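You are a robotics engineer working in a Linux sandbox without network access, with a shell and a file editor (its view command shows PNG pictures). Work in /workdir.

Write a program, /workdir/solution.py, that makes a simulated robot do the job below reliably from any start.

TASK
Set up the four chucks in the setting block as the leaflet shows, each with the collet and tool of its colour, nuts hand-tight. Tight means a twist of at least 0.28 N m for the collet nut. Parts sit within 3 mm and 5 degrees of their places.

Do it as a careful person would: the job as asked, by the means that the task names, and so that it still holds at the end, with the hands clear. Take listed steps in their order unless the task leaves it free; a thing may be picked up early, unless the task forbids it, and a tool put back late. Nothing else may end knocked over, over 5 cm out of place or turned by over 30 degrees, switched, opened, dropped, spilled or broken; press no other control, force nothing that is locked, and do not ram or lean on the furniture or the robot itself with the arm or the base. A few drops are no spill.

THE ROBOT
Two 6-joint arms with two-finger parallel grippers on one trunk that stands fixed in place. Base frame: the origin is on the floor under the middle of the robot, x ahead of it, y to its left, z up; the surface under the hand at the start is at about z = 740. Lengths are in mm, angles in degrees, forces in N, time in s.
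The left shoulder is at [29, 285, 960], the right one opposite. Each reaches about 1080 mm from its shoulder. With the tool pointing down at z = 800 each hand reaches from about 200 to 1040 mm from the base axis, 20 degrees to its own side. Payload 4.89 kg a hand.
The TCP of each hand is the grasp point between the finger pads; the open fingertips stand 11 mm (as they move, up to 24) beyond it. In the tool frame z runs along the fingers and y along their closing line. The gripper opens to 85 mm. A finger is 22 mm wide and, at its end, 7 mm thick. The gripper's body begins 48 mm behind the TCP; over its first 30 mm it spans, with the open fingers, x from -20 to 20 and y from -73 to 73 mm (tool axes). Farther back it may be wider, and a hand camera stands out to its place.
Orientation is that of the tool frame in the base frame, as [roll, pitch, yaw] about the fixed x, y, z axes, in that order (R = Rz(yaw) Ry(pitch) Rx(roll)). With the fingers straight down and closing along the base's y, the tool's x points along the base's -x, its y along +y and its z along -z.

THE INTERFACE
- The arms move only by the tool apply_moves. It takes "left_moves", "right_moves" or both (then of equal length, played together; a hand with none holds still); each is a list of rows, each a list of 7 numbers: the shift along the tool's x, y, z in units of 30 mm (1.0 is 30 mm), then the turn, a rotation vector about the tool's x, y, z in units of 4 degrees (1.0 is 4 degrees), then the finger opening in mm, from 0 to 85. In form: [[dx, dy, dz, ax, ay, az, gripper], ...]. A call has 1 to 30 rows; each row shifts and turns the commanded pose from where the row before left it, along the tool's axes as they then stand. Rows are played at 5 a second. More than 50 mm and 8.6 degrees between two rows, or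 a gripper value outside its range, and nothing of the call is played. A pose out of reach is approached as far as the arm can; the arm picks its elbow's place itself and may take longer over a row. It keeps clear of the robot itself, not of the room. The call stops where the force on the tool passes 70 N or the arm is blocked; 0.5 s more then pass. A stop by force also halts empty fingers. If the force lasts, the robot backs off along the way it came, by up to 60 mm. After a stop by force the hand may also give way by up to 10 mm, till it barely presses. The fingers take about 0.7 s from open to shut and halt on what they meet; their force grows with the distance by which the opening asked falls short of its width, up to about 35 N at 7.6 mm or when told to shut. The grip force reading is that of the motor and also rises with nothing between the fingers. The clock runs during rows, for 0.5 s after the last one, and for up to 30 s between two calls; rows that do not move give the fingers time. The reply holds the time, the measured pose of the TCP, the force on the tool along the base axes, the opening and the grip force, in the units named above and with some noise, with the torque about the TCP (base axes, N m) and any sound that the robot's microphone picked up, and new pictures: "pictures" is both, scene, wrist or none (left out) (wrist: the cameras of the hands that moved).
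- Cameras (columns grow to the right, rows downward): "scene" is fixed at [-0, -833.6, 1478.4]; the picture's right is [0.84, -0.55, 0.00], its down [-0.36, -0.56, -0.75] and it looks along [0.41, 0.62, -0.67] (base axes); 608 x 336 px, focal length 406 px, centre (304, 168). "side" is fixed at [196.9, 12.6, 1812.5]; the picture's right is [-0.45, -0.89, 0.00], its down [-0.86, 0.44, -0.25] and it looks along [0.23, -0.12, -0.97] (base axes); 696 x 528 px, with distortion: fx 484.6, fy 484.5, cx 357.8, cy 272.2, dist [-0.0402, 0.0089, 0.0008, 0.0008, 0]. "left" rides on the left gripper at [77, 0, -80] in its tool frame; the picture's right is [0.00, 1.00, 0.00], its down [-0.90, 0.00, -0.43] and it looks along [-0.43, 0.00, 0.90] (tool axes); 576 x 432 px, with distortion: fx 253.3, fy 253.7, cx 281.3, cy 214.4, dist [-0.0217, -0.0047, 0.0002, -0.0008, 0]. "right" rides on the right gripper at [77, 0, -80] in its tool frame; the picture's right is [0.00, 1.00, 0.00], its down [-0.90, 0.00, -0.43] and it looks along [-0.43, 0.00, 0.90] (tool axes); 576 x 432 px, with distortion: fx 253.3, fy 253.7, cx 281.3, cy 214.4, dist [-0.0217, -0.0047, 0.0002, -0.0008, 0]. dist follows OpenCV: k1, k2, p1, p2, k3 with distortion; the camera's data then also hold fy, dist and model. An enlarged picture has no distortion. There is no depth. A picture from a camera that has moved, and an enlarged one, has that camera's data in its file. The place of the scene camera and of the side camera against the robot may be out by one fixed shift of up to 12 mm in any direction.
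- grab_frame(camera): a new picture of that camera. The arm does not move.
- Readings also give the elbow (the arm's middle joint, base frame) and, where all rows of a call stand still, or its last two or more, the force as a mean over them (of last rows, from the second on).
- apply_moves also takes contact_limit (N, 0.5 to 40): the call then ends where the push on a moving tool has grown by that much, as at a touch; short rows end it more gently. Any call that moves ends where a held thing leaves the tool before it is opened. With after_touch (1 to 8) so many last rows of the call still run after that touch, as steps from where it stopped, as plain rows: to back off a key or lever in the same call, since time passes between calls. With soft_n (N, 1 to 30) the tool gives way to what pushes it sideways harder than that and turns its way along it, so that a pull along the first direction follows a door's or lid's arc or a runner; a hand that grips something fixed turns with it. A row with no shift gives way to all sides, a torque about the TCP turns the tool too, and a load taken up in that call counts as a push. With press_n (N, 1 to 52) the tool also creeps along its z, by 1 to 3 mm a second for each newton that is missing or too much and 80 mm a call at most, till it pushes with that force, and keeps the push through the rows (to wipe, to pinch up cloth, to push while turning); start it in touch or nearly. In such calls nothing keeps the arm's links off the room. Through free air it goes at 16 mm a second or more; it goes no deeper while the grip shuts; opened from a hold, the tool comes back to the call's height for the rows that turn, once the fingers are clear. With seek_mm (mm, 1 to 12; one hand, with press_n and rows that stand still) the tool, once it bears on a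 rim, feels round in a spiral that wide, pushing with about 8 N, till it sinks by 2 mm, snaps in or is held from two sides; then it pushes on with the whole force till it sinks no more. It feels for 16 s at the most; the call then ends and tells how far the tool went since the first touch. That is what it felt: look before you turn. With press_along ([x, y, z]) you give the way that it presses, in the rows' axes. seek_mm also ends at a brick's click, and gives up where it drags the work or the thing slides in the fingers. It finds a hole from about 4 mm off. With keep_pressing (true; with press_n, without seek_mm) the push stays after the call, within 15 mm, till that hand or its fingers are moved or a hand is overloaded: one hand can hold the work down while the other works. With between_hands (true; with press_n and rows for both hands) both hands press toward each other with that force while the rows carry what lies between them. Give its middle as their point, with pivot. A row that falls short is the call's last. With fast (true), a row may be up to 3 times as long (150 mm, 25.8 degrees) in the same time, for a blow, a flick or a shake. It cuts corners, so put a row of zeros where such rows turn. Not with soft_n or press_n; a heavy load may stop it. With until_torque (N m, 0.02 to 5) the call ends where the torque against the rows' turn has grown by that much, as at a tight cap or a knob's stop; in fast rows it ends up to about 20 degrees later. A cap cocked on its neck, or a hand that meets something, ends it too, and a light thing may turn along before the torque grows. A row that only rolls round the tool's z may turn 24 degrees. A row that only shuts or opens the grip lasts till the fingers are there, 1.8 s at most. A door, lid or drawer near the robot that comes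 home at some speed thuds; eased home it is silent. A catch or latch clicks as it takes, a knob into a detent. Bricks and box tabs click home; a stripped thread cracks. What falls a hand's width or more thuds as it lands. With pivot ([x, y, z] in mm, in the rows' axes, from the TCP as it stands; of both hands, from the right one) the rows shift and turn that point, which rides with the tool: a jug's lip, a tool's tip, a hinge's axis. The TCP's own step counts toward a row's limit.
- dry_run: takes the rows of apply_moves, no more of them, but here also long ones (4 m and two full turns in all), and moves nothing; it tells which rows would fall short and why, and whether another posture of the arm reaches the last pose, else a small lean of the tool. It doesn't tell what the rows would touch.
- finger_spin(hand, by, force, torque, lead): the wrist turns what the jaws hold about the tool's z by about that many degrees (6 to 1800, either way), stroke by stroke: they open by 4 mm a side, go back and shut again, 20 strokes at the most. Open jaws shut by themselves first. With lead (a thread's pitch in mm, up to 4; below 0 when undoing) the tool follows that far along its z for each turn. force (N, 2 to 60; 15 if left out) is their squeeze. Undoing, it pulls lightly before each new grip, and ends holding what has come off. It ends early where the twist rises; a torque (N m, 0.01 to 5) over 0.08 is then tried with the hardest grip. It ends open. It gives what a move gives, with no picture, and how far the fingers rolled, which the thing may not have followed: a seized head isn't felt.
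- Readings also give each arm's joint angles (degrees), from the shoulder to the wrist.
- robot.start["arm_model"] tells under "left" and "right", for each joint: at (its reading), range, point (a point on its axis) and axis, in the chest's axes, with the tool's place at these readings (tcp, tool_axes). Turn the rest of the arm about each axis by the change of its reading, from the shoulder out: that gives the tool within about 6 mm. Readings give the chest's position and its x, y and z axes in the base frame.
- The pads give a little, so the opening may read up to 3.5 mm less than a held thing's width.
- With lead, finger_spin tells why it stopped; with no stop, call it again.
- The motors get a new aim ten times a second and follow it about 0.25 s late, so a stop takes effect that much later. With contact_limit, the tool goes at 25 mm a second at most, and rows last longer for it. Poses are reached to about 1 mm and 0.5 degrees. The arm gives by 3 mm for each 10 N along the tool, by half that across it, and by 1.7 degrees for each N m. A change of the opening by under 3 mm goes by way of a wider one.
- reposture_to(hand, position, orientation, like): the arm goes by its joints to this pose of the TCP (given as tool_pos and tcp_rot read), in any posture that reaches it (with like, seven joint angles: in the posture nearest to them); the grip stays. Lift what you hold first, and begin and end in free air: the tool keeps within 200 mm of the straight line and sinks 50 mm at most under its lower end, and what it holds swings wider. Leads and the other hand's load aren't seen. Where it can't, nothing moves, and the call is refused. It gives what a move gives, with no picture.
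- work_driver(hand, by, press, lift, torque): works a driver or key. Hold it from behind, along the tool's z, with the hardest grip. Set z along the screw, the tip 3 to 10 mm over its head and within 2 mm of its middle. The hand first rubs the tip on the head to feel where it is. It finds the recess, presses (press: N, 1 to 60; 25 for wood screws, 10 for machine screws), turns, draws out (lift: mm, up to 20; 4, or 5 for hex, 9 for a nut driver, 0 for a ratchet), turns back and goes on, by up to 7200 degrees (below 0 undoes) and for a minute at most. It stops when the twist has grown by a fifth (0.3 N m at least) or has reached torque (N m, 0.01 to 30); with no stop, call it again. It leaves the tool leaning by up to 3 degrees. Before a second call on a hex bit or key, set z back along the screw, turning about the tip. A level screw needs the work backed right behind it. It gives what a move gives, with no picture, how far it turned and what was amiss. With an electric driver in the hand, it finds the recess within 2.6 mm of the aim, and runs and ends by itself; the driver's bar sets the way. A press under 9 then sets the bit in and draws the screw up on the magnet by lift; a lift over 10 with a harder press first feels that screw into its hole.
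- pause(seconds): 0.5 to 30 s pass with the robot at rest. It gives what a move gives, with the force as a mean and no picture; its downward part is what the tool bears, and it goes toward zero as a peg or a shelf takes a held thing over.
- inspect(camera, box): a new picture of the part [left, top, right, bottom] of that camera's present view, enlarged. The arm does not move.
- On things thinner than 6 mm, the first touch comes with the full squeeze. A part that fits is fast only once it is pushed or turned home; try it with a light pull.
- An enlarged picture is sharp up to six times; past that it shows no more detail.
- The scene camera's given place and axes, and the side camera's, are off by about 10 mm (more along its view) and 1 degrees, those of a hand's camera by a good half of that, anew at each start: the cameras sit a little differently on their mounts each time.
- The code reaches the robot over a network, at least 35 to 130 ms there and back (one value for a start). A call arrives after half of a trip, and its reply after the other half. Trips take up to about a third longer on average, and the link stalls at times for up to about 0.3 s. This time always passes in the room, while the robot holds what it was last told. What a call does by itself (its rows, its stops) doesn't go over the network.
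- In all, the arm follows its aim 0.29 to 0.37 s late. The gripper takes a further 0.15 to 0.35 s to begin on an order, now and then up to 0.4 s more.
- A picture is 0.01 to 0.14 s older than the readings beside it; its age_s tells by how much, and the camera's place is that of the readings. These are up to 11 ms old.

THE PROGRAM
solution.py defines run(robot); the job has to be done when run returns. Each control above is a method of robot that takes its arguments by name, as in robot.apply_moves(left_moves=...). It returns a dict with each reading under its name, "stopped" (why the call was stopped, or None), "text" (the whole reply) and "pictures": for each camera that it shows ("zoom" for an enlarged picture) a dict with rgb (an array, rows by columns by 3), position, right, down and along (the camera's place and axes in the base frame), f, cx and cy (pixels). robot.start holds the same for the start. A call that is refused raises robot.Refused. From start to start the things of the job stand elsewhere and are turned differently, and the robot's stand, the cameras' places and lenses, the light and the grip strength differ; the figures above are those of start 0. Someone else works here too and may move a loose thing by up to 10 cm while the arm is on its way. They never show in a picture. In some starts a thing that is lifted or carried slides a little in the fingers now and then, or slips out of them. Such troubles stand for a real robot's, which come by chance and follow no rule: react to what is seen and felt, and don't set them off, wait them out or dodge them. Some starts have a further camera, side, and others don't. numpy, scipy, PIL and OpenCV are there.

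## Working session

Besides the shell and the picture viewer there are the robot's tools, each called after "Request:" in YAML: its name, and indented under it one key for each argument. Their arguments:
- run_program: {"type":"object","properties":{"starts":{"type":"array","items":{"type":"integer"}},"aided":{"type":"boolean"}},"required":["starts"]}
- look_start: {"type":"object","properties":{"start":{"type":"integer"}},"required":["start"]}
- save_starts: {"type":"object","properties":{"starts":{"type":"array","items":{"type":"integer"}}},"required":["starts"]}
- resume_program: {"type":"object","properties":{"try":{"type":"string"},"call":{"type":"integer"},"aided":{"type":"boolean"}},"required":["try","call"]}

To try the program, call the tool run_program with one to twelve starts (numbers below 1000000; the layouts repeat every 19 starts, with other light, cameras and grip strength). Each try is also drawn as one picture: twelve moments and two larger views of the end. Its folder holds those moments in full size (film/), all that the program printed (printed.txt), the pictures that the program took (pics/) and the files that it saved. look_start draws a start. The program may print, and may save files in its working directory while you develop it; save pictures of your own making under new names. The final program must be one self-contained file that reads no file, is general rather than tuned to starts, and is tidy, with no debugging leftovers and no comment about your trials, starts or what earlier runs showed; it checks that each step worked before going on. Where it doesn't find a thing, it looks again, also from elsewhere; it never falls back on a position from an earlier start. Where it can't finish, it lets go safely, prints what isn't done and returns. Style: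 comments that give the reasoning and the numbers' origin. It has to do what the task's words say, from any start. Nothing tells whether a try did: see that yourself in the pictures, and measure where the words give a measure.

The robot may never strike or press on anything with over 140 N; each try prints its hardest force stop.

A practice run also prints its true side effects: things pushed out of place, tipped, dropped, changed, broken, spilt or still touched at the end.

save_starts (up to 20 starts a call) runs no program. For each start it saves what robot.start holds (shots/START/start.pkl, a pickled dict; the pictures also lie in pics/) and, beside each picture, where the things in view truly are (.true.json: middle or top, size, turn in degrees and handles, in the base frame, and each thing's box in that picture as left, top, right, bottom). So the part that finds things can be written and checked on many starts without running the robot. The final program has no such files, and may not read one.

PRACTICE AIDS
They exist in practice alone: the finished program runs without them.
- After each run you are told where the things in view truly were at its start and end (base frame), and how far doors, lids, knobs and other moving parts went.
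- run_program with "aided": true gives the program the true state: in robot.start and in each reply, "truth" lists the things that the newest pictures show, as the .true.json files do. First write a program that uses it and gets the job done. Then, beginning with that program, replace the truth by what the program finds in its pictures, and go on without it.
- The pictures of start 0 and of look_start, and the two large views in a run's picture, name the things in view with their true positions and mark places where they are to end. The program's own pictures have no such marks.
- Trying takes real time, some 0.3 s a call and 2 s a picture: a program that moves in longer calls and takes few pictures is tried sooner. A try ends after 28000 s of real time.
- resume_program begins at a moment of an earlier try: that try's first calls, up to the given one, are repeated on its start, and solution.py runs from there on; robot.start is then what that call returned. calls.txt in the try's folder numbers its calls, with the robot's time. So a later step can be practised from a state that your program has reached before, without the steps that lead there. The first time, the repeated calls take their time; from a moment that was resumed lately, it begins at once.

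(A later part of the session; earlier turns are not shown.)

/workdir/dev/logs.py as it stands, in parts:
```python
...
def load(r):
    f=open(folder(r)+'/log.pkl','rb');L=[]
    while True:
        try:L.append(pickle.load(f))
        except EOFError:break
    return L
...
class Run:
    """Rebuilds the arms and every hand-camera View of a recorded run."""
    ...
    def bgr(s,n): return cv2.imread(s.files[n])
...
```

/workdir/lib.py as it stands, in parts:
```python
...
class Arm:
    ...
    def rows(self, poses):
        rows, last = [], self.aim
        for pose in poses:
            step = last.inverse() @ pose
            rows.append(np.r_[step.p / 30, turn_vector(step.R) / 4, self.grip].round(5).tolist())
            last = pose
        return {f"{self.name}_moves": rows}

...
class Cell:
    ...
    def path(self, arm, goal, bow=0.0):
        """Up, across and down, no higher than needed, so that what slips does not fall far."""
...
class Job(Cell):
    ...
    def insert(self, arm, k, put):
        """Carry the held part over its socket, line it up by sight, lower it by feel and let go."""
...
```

```bash
cd /workdir && sed -n '155,420p' runs/012_start1/out.txt | grep -v "survey\|take_stock" | sed -E 's/  +/ /g; s/Plan\(.*put/put/' | cut -c1-170 | awk 'NR<=215'
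```

```text
 740 947 plan [24] -> put [ 482.5 -110.7 865. ] l15@-30 y-30) 
 742 953 take <green chuck [291.1 340.9 740.7] t0.1@26> put [ 482.5 -110.7 865. ] l15@-30 y-30)
 745 956 fit green chuck ([292.1 341.3 740.6] t0.1@133, 0.79)
 747 960 feel_to left 861.64 5 -> False [295.2 341.3 862.1] l15@-16 y-15 
 748 961 feel_to left 859.64 4 1.50 -> False [295.5 341.4 860.1] l15@-16 y-15 
 750 964 insert left 2 [ 482.5 -110.7 865. ] l15@-30 y-30
 754 968 fit green chuck ([ 481.5 -109.7 835.4] t1.0@129, 0.75)
 754 968 fit block ([479.8 -70.2 812.5] t0.0@0, 0.61)
 754 968 sight left 2 -> [-0.2 0.1 0.6] <green chuck [ 481.5 -109.7 835.4] t1.0@129> 
 755 973 feel_to left 877.75 4 -> False [ 482.1 -109.5 757.4] t1.0@129 
 760 978 feel_to left 871.25 4 2 -> False [ 480.8 -109.4 752.3] t0.3@154 
 761 979 feel_to left 864.75 4 3 -> True [ 481. -109.7 752.3] t0.4@138 
 762 981 finish left 2 green chuck
 764 981 fit green chuck ([ 480.4 -109.5 751.9] t0.1@132, 0.74)
 764 981 fit green chuck ([ 480.4 -109.5 751.9] t0.1@134, 0.76)
 764 981 height_over_seat left 2 green chuck -> 5.97 
 764 981 drop_over_keys left 2
 764 981 straddle 2 846.42 31.70 left
 768 989 feel_to left 869.98 5 -> False [ 479.8 -109.6 870. ] l0@-37 y90 
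 772 994 =straddle -> left 
 776 1002 =drop_over_keys -> left 
 778 1002 fit green chuck ([ 480.4 -108.7 746.8] t0.5@-140, 0.78)
 778 1002 fit green chuck ([ 480.4 -108.7 746.9] t0.5@-136, 0.78)
 778 1002 height_over_seat left 2 green chuck -> 0.91 
 780 1005 =finish -> True 
 780 1005 =bring -> True cpu2
 780 1005 bring 3 blue chuck
 781 1005 objection right [360.5 -38.7 857.6] l0@-133 y30 right hand would fall short: row 10, 11, 12, 13 (row 10: the arm would meet the other arm; short by 5.0 mm and 1
 781 1005 plan [24] -> put [ 480.2 -187.3 863.5] l0@15 y15) 
 783 1011 take <blue chuck [360.6 -38.6 740.1] t0.1@-133> put [ 480.2 -187.3 863.5] l0@15 y15)
 786 1014 fit blue chuck ([361.2 -38.5 740.1] t0.1@-171, 0.77)
 788 1018 feel_to right 859.62 5 -> False [362.3 -39.6 859.3] l0@165 y30 
 790 1020 feel_to right 857.62 4 1.50 -> False [361.8 -38.4 857.1] l0@165 y30 
 792 1024 insert right 3 [ 480.2 -187.3 863.5] l0@15 y15
 796 1027 fit blue chuck ([ 480.2 -186.8 837.1] t0.3@-96, 0.72)
 796 1027 fit block ([479.5 -70.7 812.4] t0.0@0, 0.51)
 796 1027 sight right 3 -> [-0.5 -0.4 0.4] <blue chuck [ 480.2 -186.8 837.1] t0.3@-96> 
 797 1031 feel_to right 874.07 4 -> False [ 482.5 -187.8 756.4] t0.5@-88 
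 802 1036 feel_to right 867.57 4 2 -> True [ 480. -188.3 753. ] t0.2@66 
 803 1038 finish right 3 blue chuck
 805 1038 fit blue chuck ([ 480. -187.5 752.1] t0.3@-112, 0.53)
 805 1038 fit blue chuck ([ 479.8 -187.5 752.2] t0.3@-96, 0.54)
 805 1038 height_over_seat right 3 blue chuck -> 6.31 
 805 1038 drop_over_keys right 3
 805 1038 straddle 3 846.42 31.70 right
 807 1041 feel_to right 869.98 5 -> False [ 480.4 -187.4 870.3] l1@153 y90 
 811 1045 =straddle -> right 
 815 1056 =drop_over_keys -> right 
 817 1056 fit blue chuck ([ 480.4 -187.6 746.6] t0.4@-130, 0.69)
 817 1056 fit blue chuck ([ 480.4 -187.6 746.7] t0.4@-130, 0.69)
 817 1056 height_over_seat right 3 blue chuck -> 0.70 
 819 1058 =finish -> True 
 819 1058 =bring -> True 
 819 1058 bring 0 red collet
 820 1058 plan [24] -> put [479.8 46.7 885.9] l0@45 y45) 
 820 1058 take <red collet [ 479.3 -281.4 741.1] t0.0@-33> put [479.8 46.7 885.9] l0@45 y45)
 823 1062 fit red collet ([ 479.4 -282. 741. ] t0.0@178, 0.94)
 825 1068 feel_to right 790.05 5 -> False [ 479.9 -283.6 791. ] l0@60 y60 
 830 1073 feel_to right 788.05 4 1.50 -> False [ 478.4 -281.5 787.7] l0@60 y60 
 832 1076 insert right 0 [479.8 46.7 885.9] l0@45 y45
 836 1080 fit red collet ([480.1 47.4 880.1] t0.3@71, 0.98)
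 836 1080 fit red chuck ([480.1 46.6 745.9] t0.0@0, 0.81)
 836 1080 sight right 0 -> [ 0.3 -0.2 -0. ] <red collet [480.1 47.4 880.1] t0.3@71> 
 837 1082 feel_to right 899.42 4 -> False [479.9 46.4 852.5] t0.3@71 
 838 1084 feel_to right 892.92 4 2 -> False [480.1 46.7 847. ] t0.3@71 
 839 1085 feel_to right 881.42 4 3 -> True [479.6 47.4 838. ] t0.3@71 
 840 1087 finish right 0 red collet
 842 1087 fit red collet ([479.4 46.5 838.6] t0.6@106, 0.98)
 842 1087 fit red collet ([479.3 46.4 838.7] t0.5@102, 0.98)
 842 1087 height_over_seat right 0 red collet -> 1.66 
 843 1088 =finish -> True 
 843 1088 =bring -> True 
 843 1088 bring 2 green collet
 844 1088 objection left [ 228.1 -361.9 787.8] l0@-160 y-60 left hand would fall short: row 11, 12, 13, 14, 15, 16, 17, 18, 19 (row 11: the arm would meet the other arm; 
 844 1088 plan [24] -> put [ 480.1 -109.3 885.9] l0@-30 y-30) cpu2
 846 1094 take <green collet [ 228.2 -361.9 740.8] t0.1@-160> put [ 480.1 -109.3 885.9] l0@-30 y-30)
 847 1094 objection left [ 228.1 -361.9 872.4] l0@-160 y-60 left hand would fall short: row 12, 13, 14, 15, 16 (row 12: the arm would meet the other arm; short by 37.0 mm
 847 1094 park right
 850 1097 objection left [ 228.1 -361.9 872.4] l0@-160 y-60 left hand would fall short: row 12, 13, 14, 15, 16 (row 12: the arm would meet the other arm; short by 35.0 mm
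 851 1097 objection left [ 228.1 -361.9 872.4] l0@-160 y-60 left hand would fall short: row 16, 17, 18, 19, 20, 21, 22 (row 16: the arm would meet the other arm; short by
 851 1097 park right
 854 1099 objection left [ 228.1 -361.9 872.4] l0@-160 y-60 left hand would fall short: row 16, 17, 18, 19, 20, 21, 22 (row 16: the arm would meet the other arm; short by
 854 1099 !! take OutOfReach('the left arm finds no way to its goal')
 854 1099 !! bring OutOfReach('the left arm finds no way to its goal')
 906 1142 bring 2 green collet
 907 1142 objection left [ 228.1 -362.1 788. ] l0@-158 y-60 left hand would fall short: row 14, 15, 16, 17, 18, 19 (row 14: the arm would meet the other arm; short by 29.
 907 1142 plan [24] -> put [ 480.1 -109.3 885.9] l0@-30 y-30) cpu2
 907 1142 take <green collet [ 228.2 -362. 740.9] t0.1@-158> put [ 480.1 -109.3 885.9] l0@-30 y-30)
 908 1142 objection left [ 228.1 -362.1 872.5] l0@-158 y-60 left hand would fall short: row 12, 13, 14, 15, 16 (row 12: the arm would meet the other arm; short by 37.0 mm
 908 1142 park right
 911 1173 objection left [ 228.1 -362.1 872.5] l0@-158 y-60 left hand would fall short: row 12, 13, 14, 15, 16 (row 12: the arm would meet the other arm; short by 35.0 mm
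 912 1173 objection left [ 228.1 -362.1 872.5] l0@-158 y-60 left hand would fall short: row 16, 17, 18, 19, 20, 21, 22 (row 16: the arm would meet the other arm; short by
 912 1173 park right
 915 1174 objection left [ 228.1 -362.1 872.5] l0@-158 y-60 left hand would fall short: row 16, 17, 18, 19, 20, 21, 22 (row 16: the arm would meet the other arm; short by
 915 1174 !! take OutOfReach('the left arm finds no way to its goal')
 915 1174 !! bring OutOfReach('the left arm finds no way to its goal')
 967 1217 bring 2 green collet
 968 1217 objection left [ 228.1 -362.1 788.1] l0@-177 y-60 left hand would fall short: row 14, 15, 16, 17, 18, 19 (row 14: the arm would meet the other arm; short by 29.
 968 1217 plan [24] -> put [ 480.1 -109.3 885.9] l0@-30 y-30) cpu2
 968 1217 take <green collet [ 228.2 -362.1 741. ] t0.1@-177> put [ 480.1 -109.3 885.9] l0@-30 y-30)
 969 1217 objection left [ 228.1 -362.1 868. ] l0@-177 y-60 left hand would fall short: row 12, 13, 14, 15, 16 (row 12: the arm would meet the other arm; short by 37.0 mm
 969 1217 park right
 972 1245 objection left [ 228.1 -362.1 868. ] l0@-177 y-60 left hand would fall short: row 12, 13, 14, 15, 16 (row 12: the arm would meet the other arm; short by 35.0 mm
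 973 1245 objection left [ 228.1 -362.1 868. ] l0@-177 y-60 left hand would fall short: row 16, 17, 18, 19, 20, 21, 22 (row 16: the arm would meet the other arm; short by
 973 1245 park right
 976 1247 objection left [ 228.1 -362.1 868. ] l0@-177 y-60 left hand would fall short: row 16, 17, 18, 19, 20, 21, 22 (row 16: the arm would meet the other arm; short by
 976 1247 !! take OutOfReach('the left arm finds no way to its goal')
 976 1247 !! bring OutOfReach('the left arm finds no way to its goal')
1028 1290 bring 2 green collet
1029 1290 objection left [ 228.1 -362.1 787.9] l0@-160 y-60 left hand would fall short: row 14, 15, 16, 17, 18, 19 (row 14: the arm would meet the other arm; short by 29.
1029 1290 plan [24] -> put [ 480.1 -109.3 885.9] l0@-30 y-30) cpu2
1029 1290 take <green collet [ 228.2 -362.1 740.8] t0.1@-160> put [ 480.1 -109.3 885.9] l0@-30 y-30)
1030 1290 objection left [ 228.1 -362.1 868. ] l0@-160 y-60 left hand would fall short: row 12, 13, 14, 15, 16 (row 12: the arm would meet the other arm; short by 37.0 mm
1030 1290 park right
1033 1319 objection left [ 228.1 -362.1 868. ] l0@-160 y-60 left hand would fall short: row 12, 13, 14, 15, 16 (row 12: the arm would meet the other arm; short by 34.0 mm
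1034 1319 objection left [ 228.1 -362.1 868. ] l0@-160 y-60 left hand would fall short: row 16, 17, 18, 19, 20, 21, 22 (row 16: the arm would meet the other arm; short by
1034 1319 park right
1037 1320 objection left [ 228.1 -362.1 868. ] l0@-160 y-60 left hand would fall short: row 16, 17, 18, 19, 20, 21, 22 (row 16: the arm would meet the other arm; short by
1037 1320 !! take OutOfReach('the left arm finds no way to its goal')
1037 1320 !! bring OutOfReach('the left arm finds no way to its goal')
1089 1363 bring 2 green collet
1090 1363 objection left [ 228.2 -362. 787.9] l0@-158 y-60 left hand would fall short: row 14, 15, 16, 17, 18, 19 (row 14: the arm would meet the other arm; short by 24.0
1090 1363 plan [24] -> put [ 480.1 -109.3 885.9] l0@-30 y-30) cpu2
1090 1363 take <green collet [ 228.2 -362. 740.9] t0.1@-158> put [ 480.1 -109.3 885.9] l0@-30 y-30)
1091 1363 objection left [ 228.2 -362. 901.9] l0@-158 y-60 left hand would fall short: row 12, 13, 14, 15, 16 (row 12: the arm would meet the other arm; short by 32.0 mm 
1091 1363 park right
1094 1393 objection left [ 228.2 -362. 901.9] l0@-158 y-60 left hand would fall short: row 12, 13, 14, 15, 16 (row 12: the arm would meet the other arm; short by 36.0 mm 
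1095 1393 objection left [ 228.2 -362. 901.9] l0@-158 y-60 left hand would fall short: row 16, 17, 18, 19, 20, 21, 22 (row 16: the arm would meet the other arm; short by 
1095 1393 park right
1098 1395 objection left [ 228.2 -362. 901.9] l0@-158 y-60 left hand would fall short: row 16, 17, 18, 19, 20, 21, 22 (row 16: the arm would meet the other arm; short by 
1098 1395 !! take OutOfReach('the left arm finds no way to its goal')
1098 1395 !! bring OutOfReach('the left arm finds no way to its goal')
1150 1438 bring 2 green collet
1151 1438 objection left [ 228. -362. 787.9] l0@-157 y-60 left hand would fall short: row 14, 15, 16, 17, 18, 19 (row 14: the arm would meet the other arm; short by 28.0 
1151 1438 plan [24] -> put [ 480.1 -109.3 885.9] l0@-30 y-30) cpu2
1151 1438 take <green collet [ 228.1 -361.9 740.9] t0.1@-157> put [ 480.1 -109.3 885.9] l0@-30 y-30)
1152 1438 objection left [ 228. -362. 868.1] l0@-157 y-60 left hand would fall short: row 12, 13, 14, 15, 16 (row 12: the arm would meet the other arm; short by 37.0 mm a
1152 1438 park right
1155 1469 objection left [ 228. -362. 868.1] l0@-157 y-60 left hand would fall short: row 12, 13, 14, 15, 16 (row 12: the arm would meet the other arm; short by 34.0 mm a
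1156 1469 objection left [ 228. -362. 868.1] l0@-157 y-60 left hand would fall short: row 16, 17, 18, 19, 20, 21, 22 (row 16: the arm would meet the other arm; short by 1
1156 1469 park right
1159 1470 objection left [ 228. -362. 868.1] l0@-157 y-60 left hand would fall short: row 16, 17, 18, 19, 20, 21, 22 (row 16: the arm would meet the other arm; short by 1
1159 1470 !! take OutOfReach('the left arm finds no way to its goal')
1159 1470 !! bring OutOfReach('the left arm finds no way to its goal')
1211 1513 bring 2 green collet
1212 1513 objection left [ 228.1 -362.1 788.1] l0@-161 y-60 left hand would fall short: row 14, 15, 16, 17, 18, 19 (row 14: the arm would meet the other arm; short by 28.
1212 1513 plan [24] -> put [ 480.1 -109.3 885.9] l0@-30 y-30) cpu2
1212 1513 take <green collet [ 228.2 -362.1 741. ] t0.1@-161> put [ 480.1 -109.3 885.9] l0@-30 y-30)
1213 1513 objection left [ 228.1 -362.1 872.6] l0@-161 y-60 left hand would fall short: row 12, 13, 14, 15, 16 (row 12: the arm would meet the other arm; short by 37.0 mm
1213 1513 park right
1216 1543 objection left [ 228.1 -362.1 872.6] l0@-161 y-60 left hand would fall short: row 12, 13, 14, 15, 16 (row 12: the arm would meet the other arm; short by 35.0 mm
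1217 1543 objection left [ 228.1 -362.1 872.6] l0@-161 y-60 left hand would fall short: row 16, 17, 18, 19, 20, 21, 22 (row 16: the arm would meet the other arm; short by
1217 1543 park right
1220 1544 objection left [ 228.1 -362.1 872.6] l0@-161 y-60 left hand would fall short: row 16, 17, 18, 19, 20, 21, 22 (row 16: the arm would meet the other arm; short by
1220 1544 !! take OutOfReach('the left arm finds no way to its goal')
1220 1544 !! bring OutOfReach('the left arm finds no way to its goal')
1272 1587 bring 2 green collet
1273 1587 objection left [ 228.1 -362. 787.8] l0@-154 y-60 left hand would fall short: row 14, 15, 16, 17, 18, 19 (row 14: the arm would meet the other arm; short by 28.0
1273 1587 plan [24] -> put [ 480.1 -109.3 885.9] l0@-30 y-30) cpu2
1273 1587 take <green collet [ 228.2 -362. 740.7] t0.1@-154> put [ 480.1 -109.3 885.9] l0@-30 y-30)
1274 1587 objection left [ 228.1 -362. 872. ] l0@-154 y-60 left hand would fall short: row 12, 13, 14, 15, 16 (row 12: the arm would meet the other arm; short by 37.0 mm 
1274 1587 park right
1277 1616 objection left [ 228.1 -362. 872. ] l0@-154 y-60 left hand would fall short: row 12, 13, 14, 15, 16 (row 12: the arm would meet the other arm; short by 35.0 mm 
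1278 1616 objection left [ 228.1 -362. 872. ] l0@-154 y-60 left hand would fall short: row 16, 17, 18, 19, 20, 21, 22 (row 16: the arm would meet the other arm; short by 
1278 1616 park right
1281 1617 objection left [ 228.1 -362. 872. ] l0@-154 y-60 left hand would fall short: row 16, 17, 18, 19, 20, 21, 22 (row 16: the arm would meet the other arm; short by 
1281 1617 !! take OutOfReach('the left arm finds no way to its goal')
1281 1617 !! bring OutOfReach('the left arm finds no way to its goal')
1281 1617 bring 3 blue collet
1282 1617 plan [24] -> put [ 480.2 -187.3 885.9] l0@30 y30) 
1282 1617 take <blue collet [ 404. -220.7 741.3] t0.1@-39> put [ 480.2 -187.3 885.9] l0@30 y30)
1285 1622 fit blue collet ([ 404. -220.8 741.3] t0.1@-63, 0.97)
1287 1629 feel_to right 790.31 5 -> False [ 405.1 -220.7 791.4] l0@93 y30 
1289 1631 feel_to right 788.31 4 1.50 -> False [ 404.3 -220.4 787.1] l0@120 y30 
1291 1634 insert right 3 [ 480.2 -187.3 885.9] l0@30 y30
1295 1637 fit blue collet ([ 481.8 -186.7 877. ] t0.2@165, 0.97)
1295 1637 fit blue chuck ([ 480. -188.3 746.9] t0.0@0, 0.70)
1295 1637 sight right 3 -> [-0.1 -1. 1. ] <blue collet [ 481.8 -186.7 877. ] t0.2@165> 
1296 1639 feel_to right 900.69 4 -> False [ 480.7 -186.5 854.4] t0.2@141 
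1298 1641 feel_to right 894.19 4 2 -> False [ 480.4 -188.4 847.9] t0.2@165 
1299 1643 feel_to right 882.69 4 3 -> True [ 480.1 -188.4 838.1] t0.1@166 
1300 1644 finish right 3 blue collet
1302 1644 fit blue collet ([ 480.4 -188.2 837.7] t0.1@155, 0.95)
1302 1644 fit blue collet ([ 480.2 -188.3 837.9] t0.2@112, 0.97)
1302 1644 height_over_seat right 3 blue collet -> 0.99 
1303 1646 =finish -> True 
1303 1646 =bring -> True 
1303 1646 bring 0 nut
1304 1646 plan [24] -> put [477.4 44.3 880.9] l15@-135 y45) 
1304 1646 take <nut [360.7 78.8 740.7] t0.1@167> put [477.4 44.3 880.9] l15@-135 y45)
1307 1651 fit nut ([361.1 78.3 740.7] t0.1@157, 0.97)
1309 1654 feel_to right 767.61 5 -> False [359.5 74.9 767.8] l15@-120 y60 
1310 1656 feel_to right 765.61 4 1.50 -> False [359.6 74.8 765.7] l15@-120 y60 
1312 1659 insert right 0 [477.4 44.3 880.9] l15@-135 y45
1316 1662 fit nut ([480.3 46.9 888.4] t0.2@-144, 0.93)
1316 1662 fit red chuck ([479.9 46.6 746.3] t0.0@0, 0.80)
1316 1662 sight right 0 -> [ 0.1 -0.2 0.4] <nut [480.3 46.9 888.4] t0.2@-144> 
1317 1664 feel_to right 889.50 4 -> False [479.9 47.9 864.4] t0.2@-144 
1322 1670 feel_to right 883.00 4 2 -> True [480.3 46.1 856.2] t0.2@-144 
1323 1672 finish right 0 nut
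1325 1672 fit nut ([480.1 46.1 856. ] t0.5@-134, 0.98)
1325 1672 fit nut ([480.1 46.1 856. ] t0.5@-135, 0.98)
1325 1672 height_over_seat right 0 nut -> 0.09 
1325 1672 start_nut right 0
1325 1672 straddle 0 862.92 41.80 right
1329 1678 feel_to right 885.32 5 -> False [480. 47. 885.5] l0@-0 y90 
1330 1680 =straddle -> right 
1334 1689 stroke right 180 20 0.25 1.12 -> False 
1338 1698 stroke right 180 20 0.25 1.12 -> False 
1342 1707 stroke right 180 20 0.25 1.12 -> False 
1346 1716 stroke right 180 20 0.25 1.12 -> False 
1346 1716 =start_nut -> right 
1348 1716 fit nut ([479.9 46.9 853. ] t0.3@-35, 0.82)
1348 1716 fit nut ([479.8 46.9 853. ] t0.5@-32, 0.82)
1348 1716 height_over_seat right 0 nut (-3, 0) -> -2.93 
```

```bash
cd /workdir && awk '$1>1390' runs/012_start1/out.txt | grep -v "survey\|take_stock\|=bring\|=finish" | sed -E 's/  +/ /g; s/Plan\(.*put/put/' | cut -c1-150 | grep -v "^[0-9]* [0-9]* take <"; echo; tail -32 runs/012_start0/out.txt | head -5; grep -A22 "bring  2 green" runs/012_start0/out.txt | cut -c1-200 | head -22
```

```text
1394 1792 stroke right 180 20 0.25 1.12 -> False 
1394 1792 =start_nut -> right 
1396 1792 fit nut ([ 480.2 -187.3 853.4] t0.1@-160, 0.79)
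1396 1792 fit nut ([ 480.2 -187.3 853.4] t0.1@-141, 0.79)
1396 1792 height_over_seat right 3 nut (-3, 0) -> -2.51 
1397 1794 bring 0 red tool
1398 1794 plan [24] -> put [477. 43.9 906.9] l15@-135 y45) 
1401 1798 fit red tool ([ 389.5 -409.2 744.3] t0.0@130, 1.00)
1403 1803 feel_to right 812.23 5 -> False [ 387.8 -413.5 811.3] l15@-121 y60 
1406 1806 feel_to right 810.23 4 1.50 -> False [ 386.8 -412.6 810.2] l15@-121 y60 
1408 1809 insert right 0 [477. 43.9 906.9] l15@-135 y45
1412 1813 fit red tool ([479.3 46.3 891.6] t0.8@64, 0.88)
1412 1813 fit red chuck ([479.8 46.6 746.3] t0.0@0, 0.79)
1412 1813 sight right 0 -> [ 0. -0.2 0.4] <red tool [479.3 46.3 891.6] t0.8@64> 
1413 1815 feel_to right 941.44 4 -> False [480. 47.1 875.6] t0.7@67 
1418 1821 feel_to right 934.94 4 2 -> False [479.1 46.6 867.4] t0.2@-57 
1419 1824 feel_to right 903.44 4 3 -> True [479.6 46.4 837.8] t0.2@-57 
1420 1826 finish right 0 red tool
1422 1826 fit red tool ([479.5 46.3 837.2] t0.6@60, 0.94)
1422 1826 fit red tool ([479.9 46.7 839.6] t0.2@153, 0.35)
1422 1826 height_over_seat right 0 red tool -> 0.30 
1424 1829 bring 3 blue tool
1425 1829 plan [24] -> put [ 480.2 -187.3 923.2] l0@15 y15) 
1428 1833 fit blue tool ([ 450.8 -347.3 744.7] t0.3@111, 1.00)
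1430 1837 feel_to right 833.02 5 -> False [ 450. -347.6 833.1] l0@109 y0 
1432 1840 feel_to right 831.02 4 1.50 -> False [ 450.3 -346.7 831.1] l0@109 y0 
1434 1843 insert right 3 [ 480.2 -187.3 923.2] l0@15 y15
1438 1846 fit blue tool ([ 480.6 -186.6 891.9] t0.2@173, 0.74)
1438 1846 fit blue chuck ([ 480. -187.1 747. ] t0.0@0, 0.66)
1438 1846 sight right 3 -> [-0.2 0.2 1.1] <blue tool [ 480.6 -186.6 891.9] t0.2@173> 
1439 1848 feel_to right 965.20 4 -> False [ 480.9 -186.4 875.4] t0.2@173 
1443 1852 feel_to right 958.70 4 2 -> False [ 480.7 -187.1 868.3] t0.2@173 
1444 1855 feel_to right 927.20 4 3 -> False [ 480.8 -186.4 837.6] t0.3@-175 
1445 1857 finish right 3 blue tool
1447 1857 fit blue tool ([ 480.1 -186.7 838. ] t0.2@50, 0.79)
1447 1857 fit blue tool ([ 480.6 -186.8 838.9] t0.7@165, 0.86)
1447 1857 height_over_seat right 3 blue tool -> 2.00 
1448 1858 tighten 0
1448 1858 straddle 0 864.52 41.80
1453 1870 feel_to left 886.92 5 -> False [480.8 48.3 885.9] l0@-180 y90 
1457 1875 =straddle -> left 
1461 1884 stroke left 180 20 0.20 0.75 -> False 
1465 1893 stroke left 180 20 0.20 0.75 -> False 
1469 1902 stroke left 180 20 0.20 0.75 -> False 
1473 1908 stroke left 180 20 0.20 0.75 -> True 
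1477 1918 stroke left 45 3 0.44 -> True 
1479 1918 fit nut ([479.8 46.5 850.9] t0.2@-100, 0.89)
1479 1918 height_over_seat left 0 nut (-5.40) -> -5.05 
1480 1919 tighten 3
1480 1919 straddle 3 864.52 41.80
1485 1930 feel_to right 886.92 5 -> False [ 480.8 -187.9 886.2] l0@153 y90 
1489 1935 =straddle -> right 
1493 1944 stroke right 180 20 0.20 0.75 -> False 
1497 1953 stroke right 180 20 0.20 0.75 -> False 
1501 1962 stroke right 180 20 0.20 0.75 -> False 
1505 1968 stroke right 180 20 0.20 0.75 -> True 
1509 1978 stroke right 45 3 0.44 -> False 
1513 1986 stroke right 45 3 0.38 -> True 
1515 1986 fit nut ([ 480.3 -187.7 850.9] t0.1@5, 0.89)
1515 1986 height_over_seat right 3 nut (-5.40) -> -5.06 
1516 1988 park right
1518 1991 park left
1520 1995 END cpu 502 wall 2736

 199  231    !! insert Trouble('the green chuck cannot be made out in the fingers')
 199  231   !! bring Trouble('the green chuck cannot be made out in the fingers')
 199  231  put_down  right
 199  231   !! put_down TypeError("can't multiply sequence by non-int of type 'numpy.bool'")
 199  231  Traceback (most recent call last):
 180  206  bring  2 green chuck
 180  206   examine  <green chuck [514.7 -92.  744. ] t74.6@170>
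 186  212    fit green chuck ([515.2 -92.1 744.4] t74.7@170, 0.73)
 187  212    objection right [402.7 -75.5 783.8] l44@-170 y-26 right hand would fall short: row 1, 2, 3, 4, 5, 6, 7, 9, 10 (row 1: the arm would meet the other arm; short by 12.0 mm and 3.0 degrees; a
 187  212   plan  [24] -> Plan(right take [402.7 -75.5 783.8] l44@-170 y-26 o46 put [ 588.3 -259.1  865.8] l35@-0 y0)  cpu3
 187  212   take  <green chuck [515.2 -92.1 744.4] t74.7@170> Plan(right take [402.7 -75.5 783.8] l44@-170 y-26 o46 put [ 588.3 -259.1  865.8] l35@-0 y0)
 190  217    fit green chuck ([514.9 -92.4 744.1] t74.6@170, 0.79)
 192  222    feel_to right 785.68 5 -> False [402.7 -76.  787.3] l45@-170 y-26 
 193  223    feel_to right 783.68 4 1.50 -> False [402.9 -76.2 783.3] l45@-170 y-26 
 195  226   insert  right 2 [ 588.3 -259.1  865.8] l35@-0 y0
 199  231     fit green chuck ([ 572.8 -258.1  839.5] t2.8@4, 0.13)
 199  231     fit green chuck ([ 573.1 -258.9  829.1] t4.4@5, 0.13)
 199  231     fit green chuck ([ 561.2 -258.5  841.4] t8.8@2, 0.18)
 199  231     fit green chuck ([ 539.8 -257.   846. ] t20.6@-2, 0.23)
 199  231     fit green chuck ([ 599.3 -258.2  838.6] t10.7@179, 0.11)
 199  231     fit green chuck ([ 585.3 -257.2  832.2] t4.9@-177, 0.11)
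 199  231     fit green chuck ([ 532.4 -256.5  850.6] t25.4@-2, 0.33)
 199  231     fit green chuck ([ 521.3 -257.3  853.5] t33.1@-1, 0.31)
 199  231     fit green chuck ([ 599.6 -257.5  838.7] t10.8@180, 0.11)
 199  231     fit green chuck ([ 613.7 -258.   840.7] t20.3@180, 0.09)
 199  231     !! sight Trouble('the green chuck cannot be made out in the fingers')
 199  231    !! insert Trouble('the green chuck cannot be made out in the fingers')
```

```bash
cd /workdir && cat > dev/calls.py <<'EOF'
import sys; sys.path.insert(0,'/workdir/dev')
from logs import *
d=sys.argv[1]; a,b=int(sys.argv[2]),int(sys.argv[3])
np.set_printoptions(precision=1,suppress=True)
for n,name,kw,o in load('/workdir/runs/'+d):
    if a<=n<=b and name=='apply_moves':
        h='left' if 'left_moves' in kw else 'right'; rows=np.array(kw[h+'_moves'])
        opt={k:v for k,v in kw.items() if 'moves' not in k}
        print(n,'t%.1f'%o['t'],h[0],len(rows),rows[:,:3].sum(0)*30,rows[:,3:6].sum(0)*4,int(rows[-1,6]),*opt.values(),'->',np.array(o[h+'_tool_pos']),'y%.0f'%(o[h+'_tcp_rot'][2]%360-180),'F',np.array(o[h+'_force']),'Mz',o[h+'_moment'][2],'o',o[h+'_opening'],o[h+'_grasp_force'],(o['stopped'] or '')[:60], o.get('heard',''))
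EOF
python3 dev/calls.py 012_start1 126 131; python3 dev/calls.py 012_start1 217 221;  python3 dev/calls.py 012_start1 313 322; python3 dev/calls.py 012_start1 337 345; python3 dev/calls.py 012_start1 772 776
python3 - <<'EOF'
import sys; sys.path.insert(0,'/workdir/dev')
from logs import *
L=[l for l in load('/workdir/runs/012_start1') if l[1]!='note']
import collections
T=collections.defaultdict(list); t=0
for p,l in zip(L,L[1:]):
    dt=l[3].get('t',t)-t; t=l[3].get('t',t)
    T[l[1]].append((l[3]['wall']-p[3]['wall']-(l[3]['cpu']-p[3]['cpu']),l[3]['cpu']-p[3]['cpu'],dt))
for k,v in T.items(): print(k,len(v),np.sum(v,0),np.median(v,0))
print(L[343][3]['text'][:600]); print(L[343][3].keys())
EOF
```

```text
126 t132.7 l 2 [-0.1  0.1  0. ] [0.4 0.5 0. ] 40 -> [480.1  46.8 870.5] y90 F [ 0.4 -0.3 -0.1] Mz 0.02 o 40.5 0.1  
127 t134.2 l 2 [0. 0. 0.] [0. 0. 0.] 0 -> [480.1  46.9 870.5] y90 F [0.7 1.2 0.3] Mz 0.0 o 30.2 21.6  
128 t135.3 l 2 [0. 0. 0.] [0. 0. 0.] 0 10 -> [480.3  46.8 869.7] y90 F [-0.8  1.9 11.8] Mz 0.05 o 30.2 21.9  
129 t139.6 l 18 [0. 0. 0.] [ 0.  0. 48.] 0 10 0.22 -> [480.1  46.  866.1] y42 F [-2.  -0.7 10.8] Mz 0.14 o 30.2 22.0  
130 t141.6 l 2 [0. 0. 0.] [0. 0. 0.] 42 -> [480.1  46.  866.1] y42 F [-0.1  0.1 -0.8] Mz 0.02 o 42.3 0.0  
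217 t252.9 l 2 [-0.1 -0.6  1.1] [0. 0. 0.] 41 -> [480.2  46.9 870.4] y90 F [ 0.4 -0.4  0.2] Mz -0.01 o 41.2 0.1  
218 t254.5 l 2 [0. 0. 0.] [0. 0. 0.] 0 -> [480.2  46.9 870.5] y90 F [0.2 0.5 0.4] Mz 0.02 o 31.7 22.1  
219 t255.6 l 2 [0. 0. 0.] [0. 0. 0.] 0 10 -> [480.3  46.4 868.6] y90 F [-2.5  0.9 10.1] Mz -0.01 o 31.7 21.8  
220 t259.9 l 18 [0. 0. 0.] [ 0.  0. 48.] 0 10 0.22 -> [480.8  46.3 865.8] y43 F [-0.4 -1.7  9.8] Mz 0.1 o 31.0 21.6  
221 t261.8 l 2 [0. 0. 0.] [0. 0. 0.] 42 -> [480.8  46.3 865.8] y43 F [-0.1  0.2 -0.5] Mz -0.01 o 42.2 0.0  
313 t379.0 l 2 [-0.9  0.3  0. ] [0. 0. 0.] 42 -> [480.5  46.9 869.4] y90 F [ 1.4 -0.4  0.1] Mz -0.03 o 42.6 0.0  
314 t380.5 l 2 [0. 0. 0.] [0. 0. 0.] 0 -> [479.7  47.1 869.3] y90 F [0.8 0.3 0.2] Mz 0.01 o 30.3 22.3  
315 t381.6 l 2 [0. 0. 0.] [0. 0. 0.] 0 10 -> [479.7  46.7 868.8] y90 F [-1.2  0.7  9.8] Mz 0.05 o 30.3 21.2  
316 t385.9 l 18 [0. 0. 0.] [ 0.  0. 48.] 0 10 0.22 -> [480.3  46.8 866. ] y42 F [-0.7 -0.1 10.8] Mz 0.07 o 30.3 21.8  
317 t387.0 l 2 [ 0.2  0.6 -3.3] [-0.1  0.   0. ] 0 -> [480.1  46.8 866. ] y42 F [1.1 0.5 3.7] Mz 0.0 o 30.3 21.5  
318 t389.0 l 2 [ 0.1  0.5 -3.3] [0. 0. 0.] 0 -> [479.4  48.1 868. ] y42 F [-0.2  0.1  0.1] Mz -0.02 o 30.3 21.9  
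319 t390.1 l 2 [ 0.5 -0.9 -1.3] [0. 0. 0.] 0 -> [479.1  46.8 870. ] y42 F [-0.6 -0.4 -0.4] Mz -0.01 o 30.3 22.0  
320 t391.3 l 2 [-0.6 -0.2  0.7] [0. 0. 0.] 0 -> [480.  47. 869.] y42 F [-0.3 -0.2  1.1] Mz -0.01 o 30.3 21.6  
321 t395.8 l 18 [0. 0. 0.] [ 0.  0. 48.] 0 10 0.22 -> [480.6  47.1 860.3] y13 F [0.4 1.6 0.6] Mz 0.01 o 30.8 21.6 stopped in row 14 (left hand): the torque grew by the amount 
322 t398.2 l 2 [0. 0. 0.] [0. 0. 0.] 42 -> [480.6  47.  859.3] y13 F [-0.1 -0.1  0.3] Mz -0.02 o 42.2 0.1  
337 t416.5 r 2 [0. 0. 0.] [0. 0. 0.] 0 -> [ 385.9 -137.5  858.1] y30 F [-0.2  0.   0.5] Mz -0.01 o 30.8 22.3  
338 t417.8 r 3 [ -0.   -0.1 -24. ] [0. 0. 0.] 0 -> [ 384.9 -138.5  881.1] y30 F [ 0.1  0.2 -4.3] Mz 0.01 o 30.2 22.0  
340 t420.9 r 12 [-133.7   45.7  -71.1] [-0.2  0.3  0. ] 0 -> [480.4 -30.6 951.5] y30 F [ 0.4 -0.2 -4.2] Mz -0.01 o 30.2 21.1  
343 t424.9 r 16 [-0.3  0.  76.4] [0. 0. 0.] 0 4 -> [478.1 -31.3 889.8] y30 F [-0.8  0.7  1.3] Mz 0.0 o 0.1 12.2 stopped in row 16 (right hand): the force on the tool change 
344 t426.4 r 2 [0. 0. 0.] [0. 0. 0.] 10 -> [478.2 -31.5 890.3] y30 F [-0.3 -1.7  4. ] Mz -0.04 o 9.7 0.0  
345 t427.5 r 2 [ 0.  0. -3.] [0. 0. 0.] 10 -> [478.2 -31.5 891.6] y30 F [ 0.1  0.6 -0.2] Mz -0.02 o 10.1 0.1  
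772 t993.6 l 2 [ 0.5 -0.2 -0.6] [0. 0. 0.] 42 -> [ 480.1 -108.7  869.6] y90 F [-0.8  1.  -0.8] Mz 0.0 o 41.7 0.1  
773 t996.2 l 2 [0. 0. 0.] [0. 0. 0.] 0 -> [ 480.4 -109.5  869.3] y90 F [-0.7  0.4  0.4] Mz 0.06 o 30.8 22.0  
774 t997.3 l 2 [0. 0. 0.] [0. 0. 0.] 0 10 -> [ 480.5 -110.2  867.9] y90 F [-2.1  1.7 10.7] Mz -0.08 o 30.8 21.8  
775 t999.8 l 18 [0. 0. 0.] [ 0.  0. 48.] 0 10 0.22 -> [ 480.3 -108.8  860.4] y73 F [ 0.1 -0.2  0.4] Mz 0.01 o 30.7 22.0 stopped in row 10 (left hand): the torque grew by the amount 
776 t1002.2 l 2 [0. 0. 0.] [0. 0. 0.] 42 -> [ 480.1 -108.7  859.4] y73 F [-1.  -0.4  0.5] Mz 0.0 o 42.3 0.1  
dry_run 375 [369.82 492.76   0.  ] [0.2  0.02 0.  ]
apply_moves 629 [1323.48    3.77 1994.6 ] [1.8 0.  2.3]
grab_frame 2 [3.34 0.02 0.  ] [1.67 0.01 0.  ]
inspect 514 [538.16   5.05   0.  ] [0.99 0.01 0.  ]
t: 424.9
left_tool_pos: [315.8, 164.6, 1109.8]
left_tcp_rot: [-179.9, 31.4, 125.0]
left_force: [0.2, -0.2, 0.0]
left_moment: [0.0, -0.01, -0.03]
left_opening: 85.2
left_grasp_force: 0.0
left_joint angles: [5.4, -42.6, 0.0, 131.6, 110.5, 66.6, -45.2]
left_elbow: [-226.9, 439.7, 1274.8]
right_tool_pos: [478.1, -31.3, 889.8]
right_tcp_rot: [180.0, -0.4, -150.0]
right_force: [-0.8, 0.7, 1.3]
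right_moment: [-0.03, -0.01, 0.0]
right_opening: 0.1
right_grasp_force: 12.2
right_joint angles: [29.3, 19.1, 0.0, 106.7, 125.3, 90.0, -0.7]
right_elbow: [177.3, -347.6, 1363.1]
right joints allow a turn about
dict_keys(['stopped', 'text', 't', 'left_tool_pos', 'left_tcp_rot', 'left_force', 'left_moment', 'left_opening', 'left_grasp_force', 'left_joint angles', 'left_elbow', 'right_tool_pos', 'right_tcp_rot', 'right_force', 'right_moment', 'right_opening', 'right_grasp_force', 'right_joint angles', 'right_elbow', "right joints allow a turn about the tool's z of", 'chest position', 'chest axes', 'stopped in row 16 (right hand)', 'pictures', 'wall', 'cpu'])
```

```bash
cd /workdir && cat > dev/pics.py <<'EOF'
import sys; sys.path.insert(0,'/workdir/dev')
from logs import *
# usage: pics.py run n1 n2 ... [run2 n...]  -> v/p.png
ims=[];W=420;g=.7;cols=3
for a in sys.argv[1:]:
    if a.startswith('w='): W=int(a[2:]); continue
    if a.startswith('g='): g=float(a[2:]); continue
    if a.startswith('c='): cols=int(a[2:]); continue
    if 'start' in a: r=Run('/workdir/runs/'+a); continue
    n=int(a); n=max(k for k in r.files if k<=n)
    im=cv2.resize((255*(r.bgr(n)/255.)**g).astype('u1'),(W,W*3//4),interpolation=cv2.INTER_AREA)
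    cv2.putText(im,str(n),(4,16),0,.55,(0,255,255),2); ims.append(im)
while len(ims)%cols: ims.append(0*ims[0])
cv2.imwrite('/workdir/v/p.png',np.vstack([np.hstack(ims[i:i+cols]) for i in range(0,len(ims),cols)]))
EOF
python3 dev/pics.py 012_start1 1307 1315 1316 1411 012_start0 198 199
```

```text
(no output)
```

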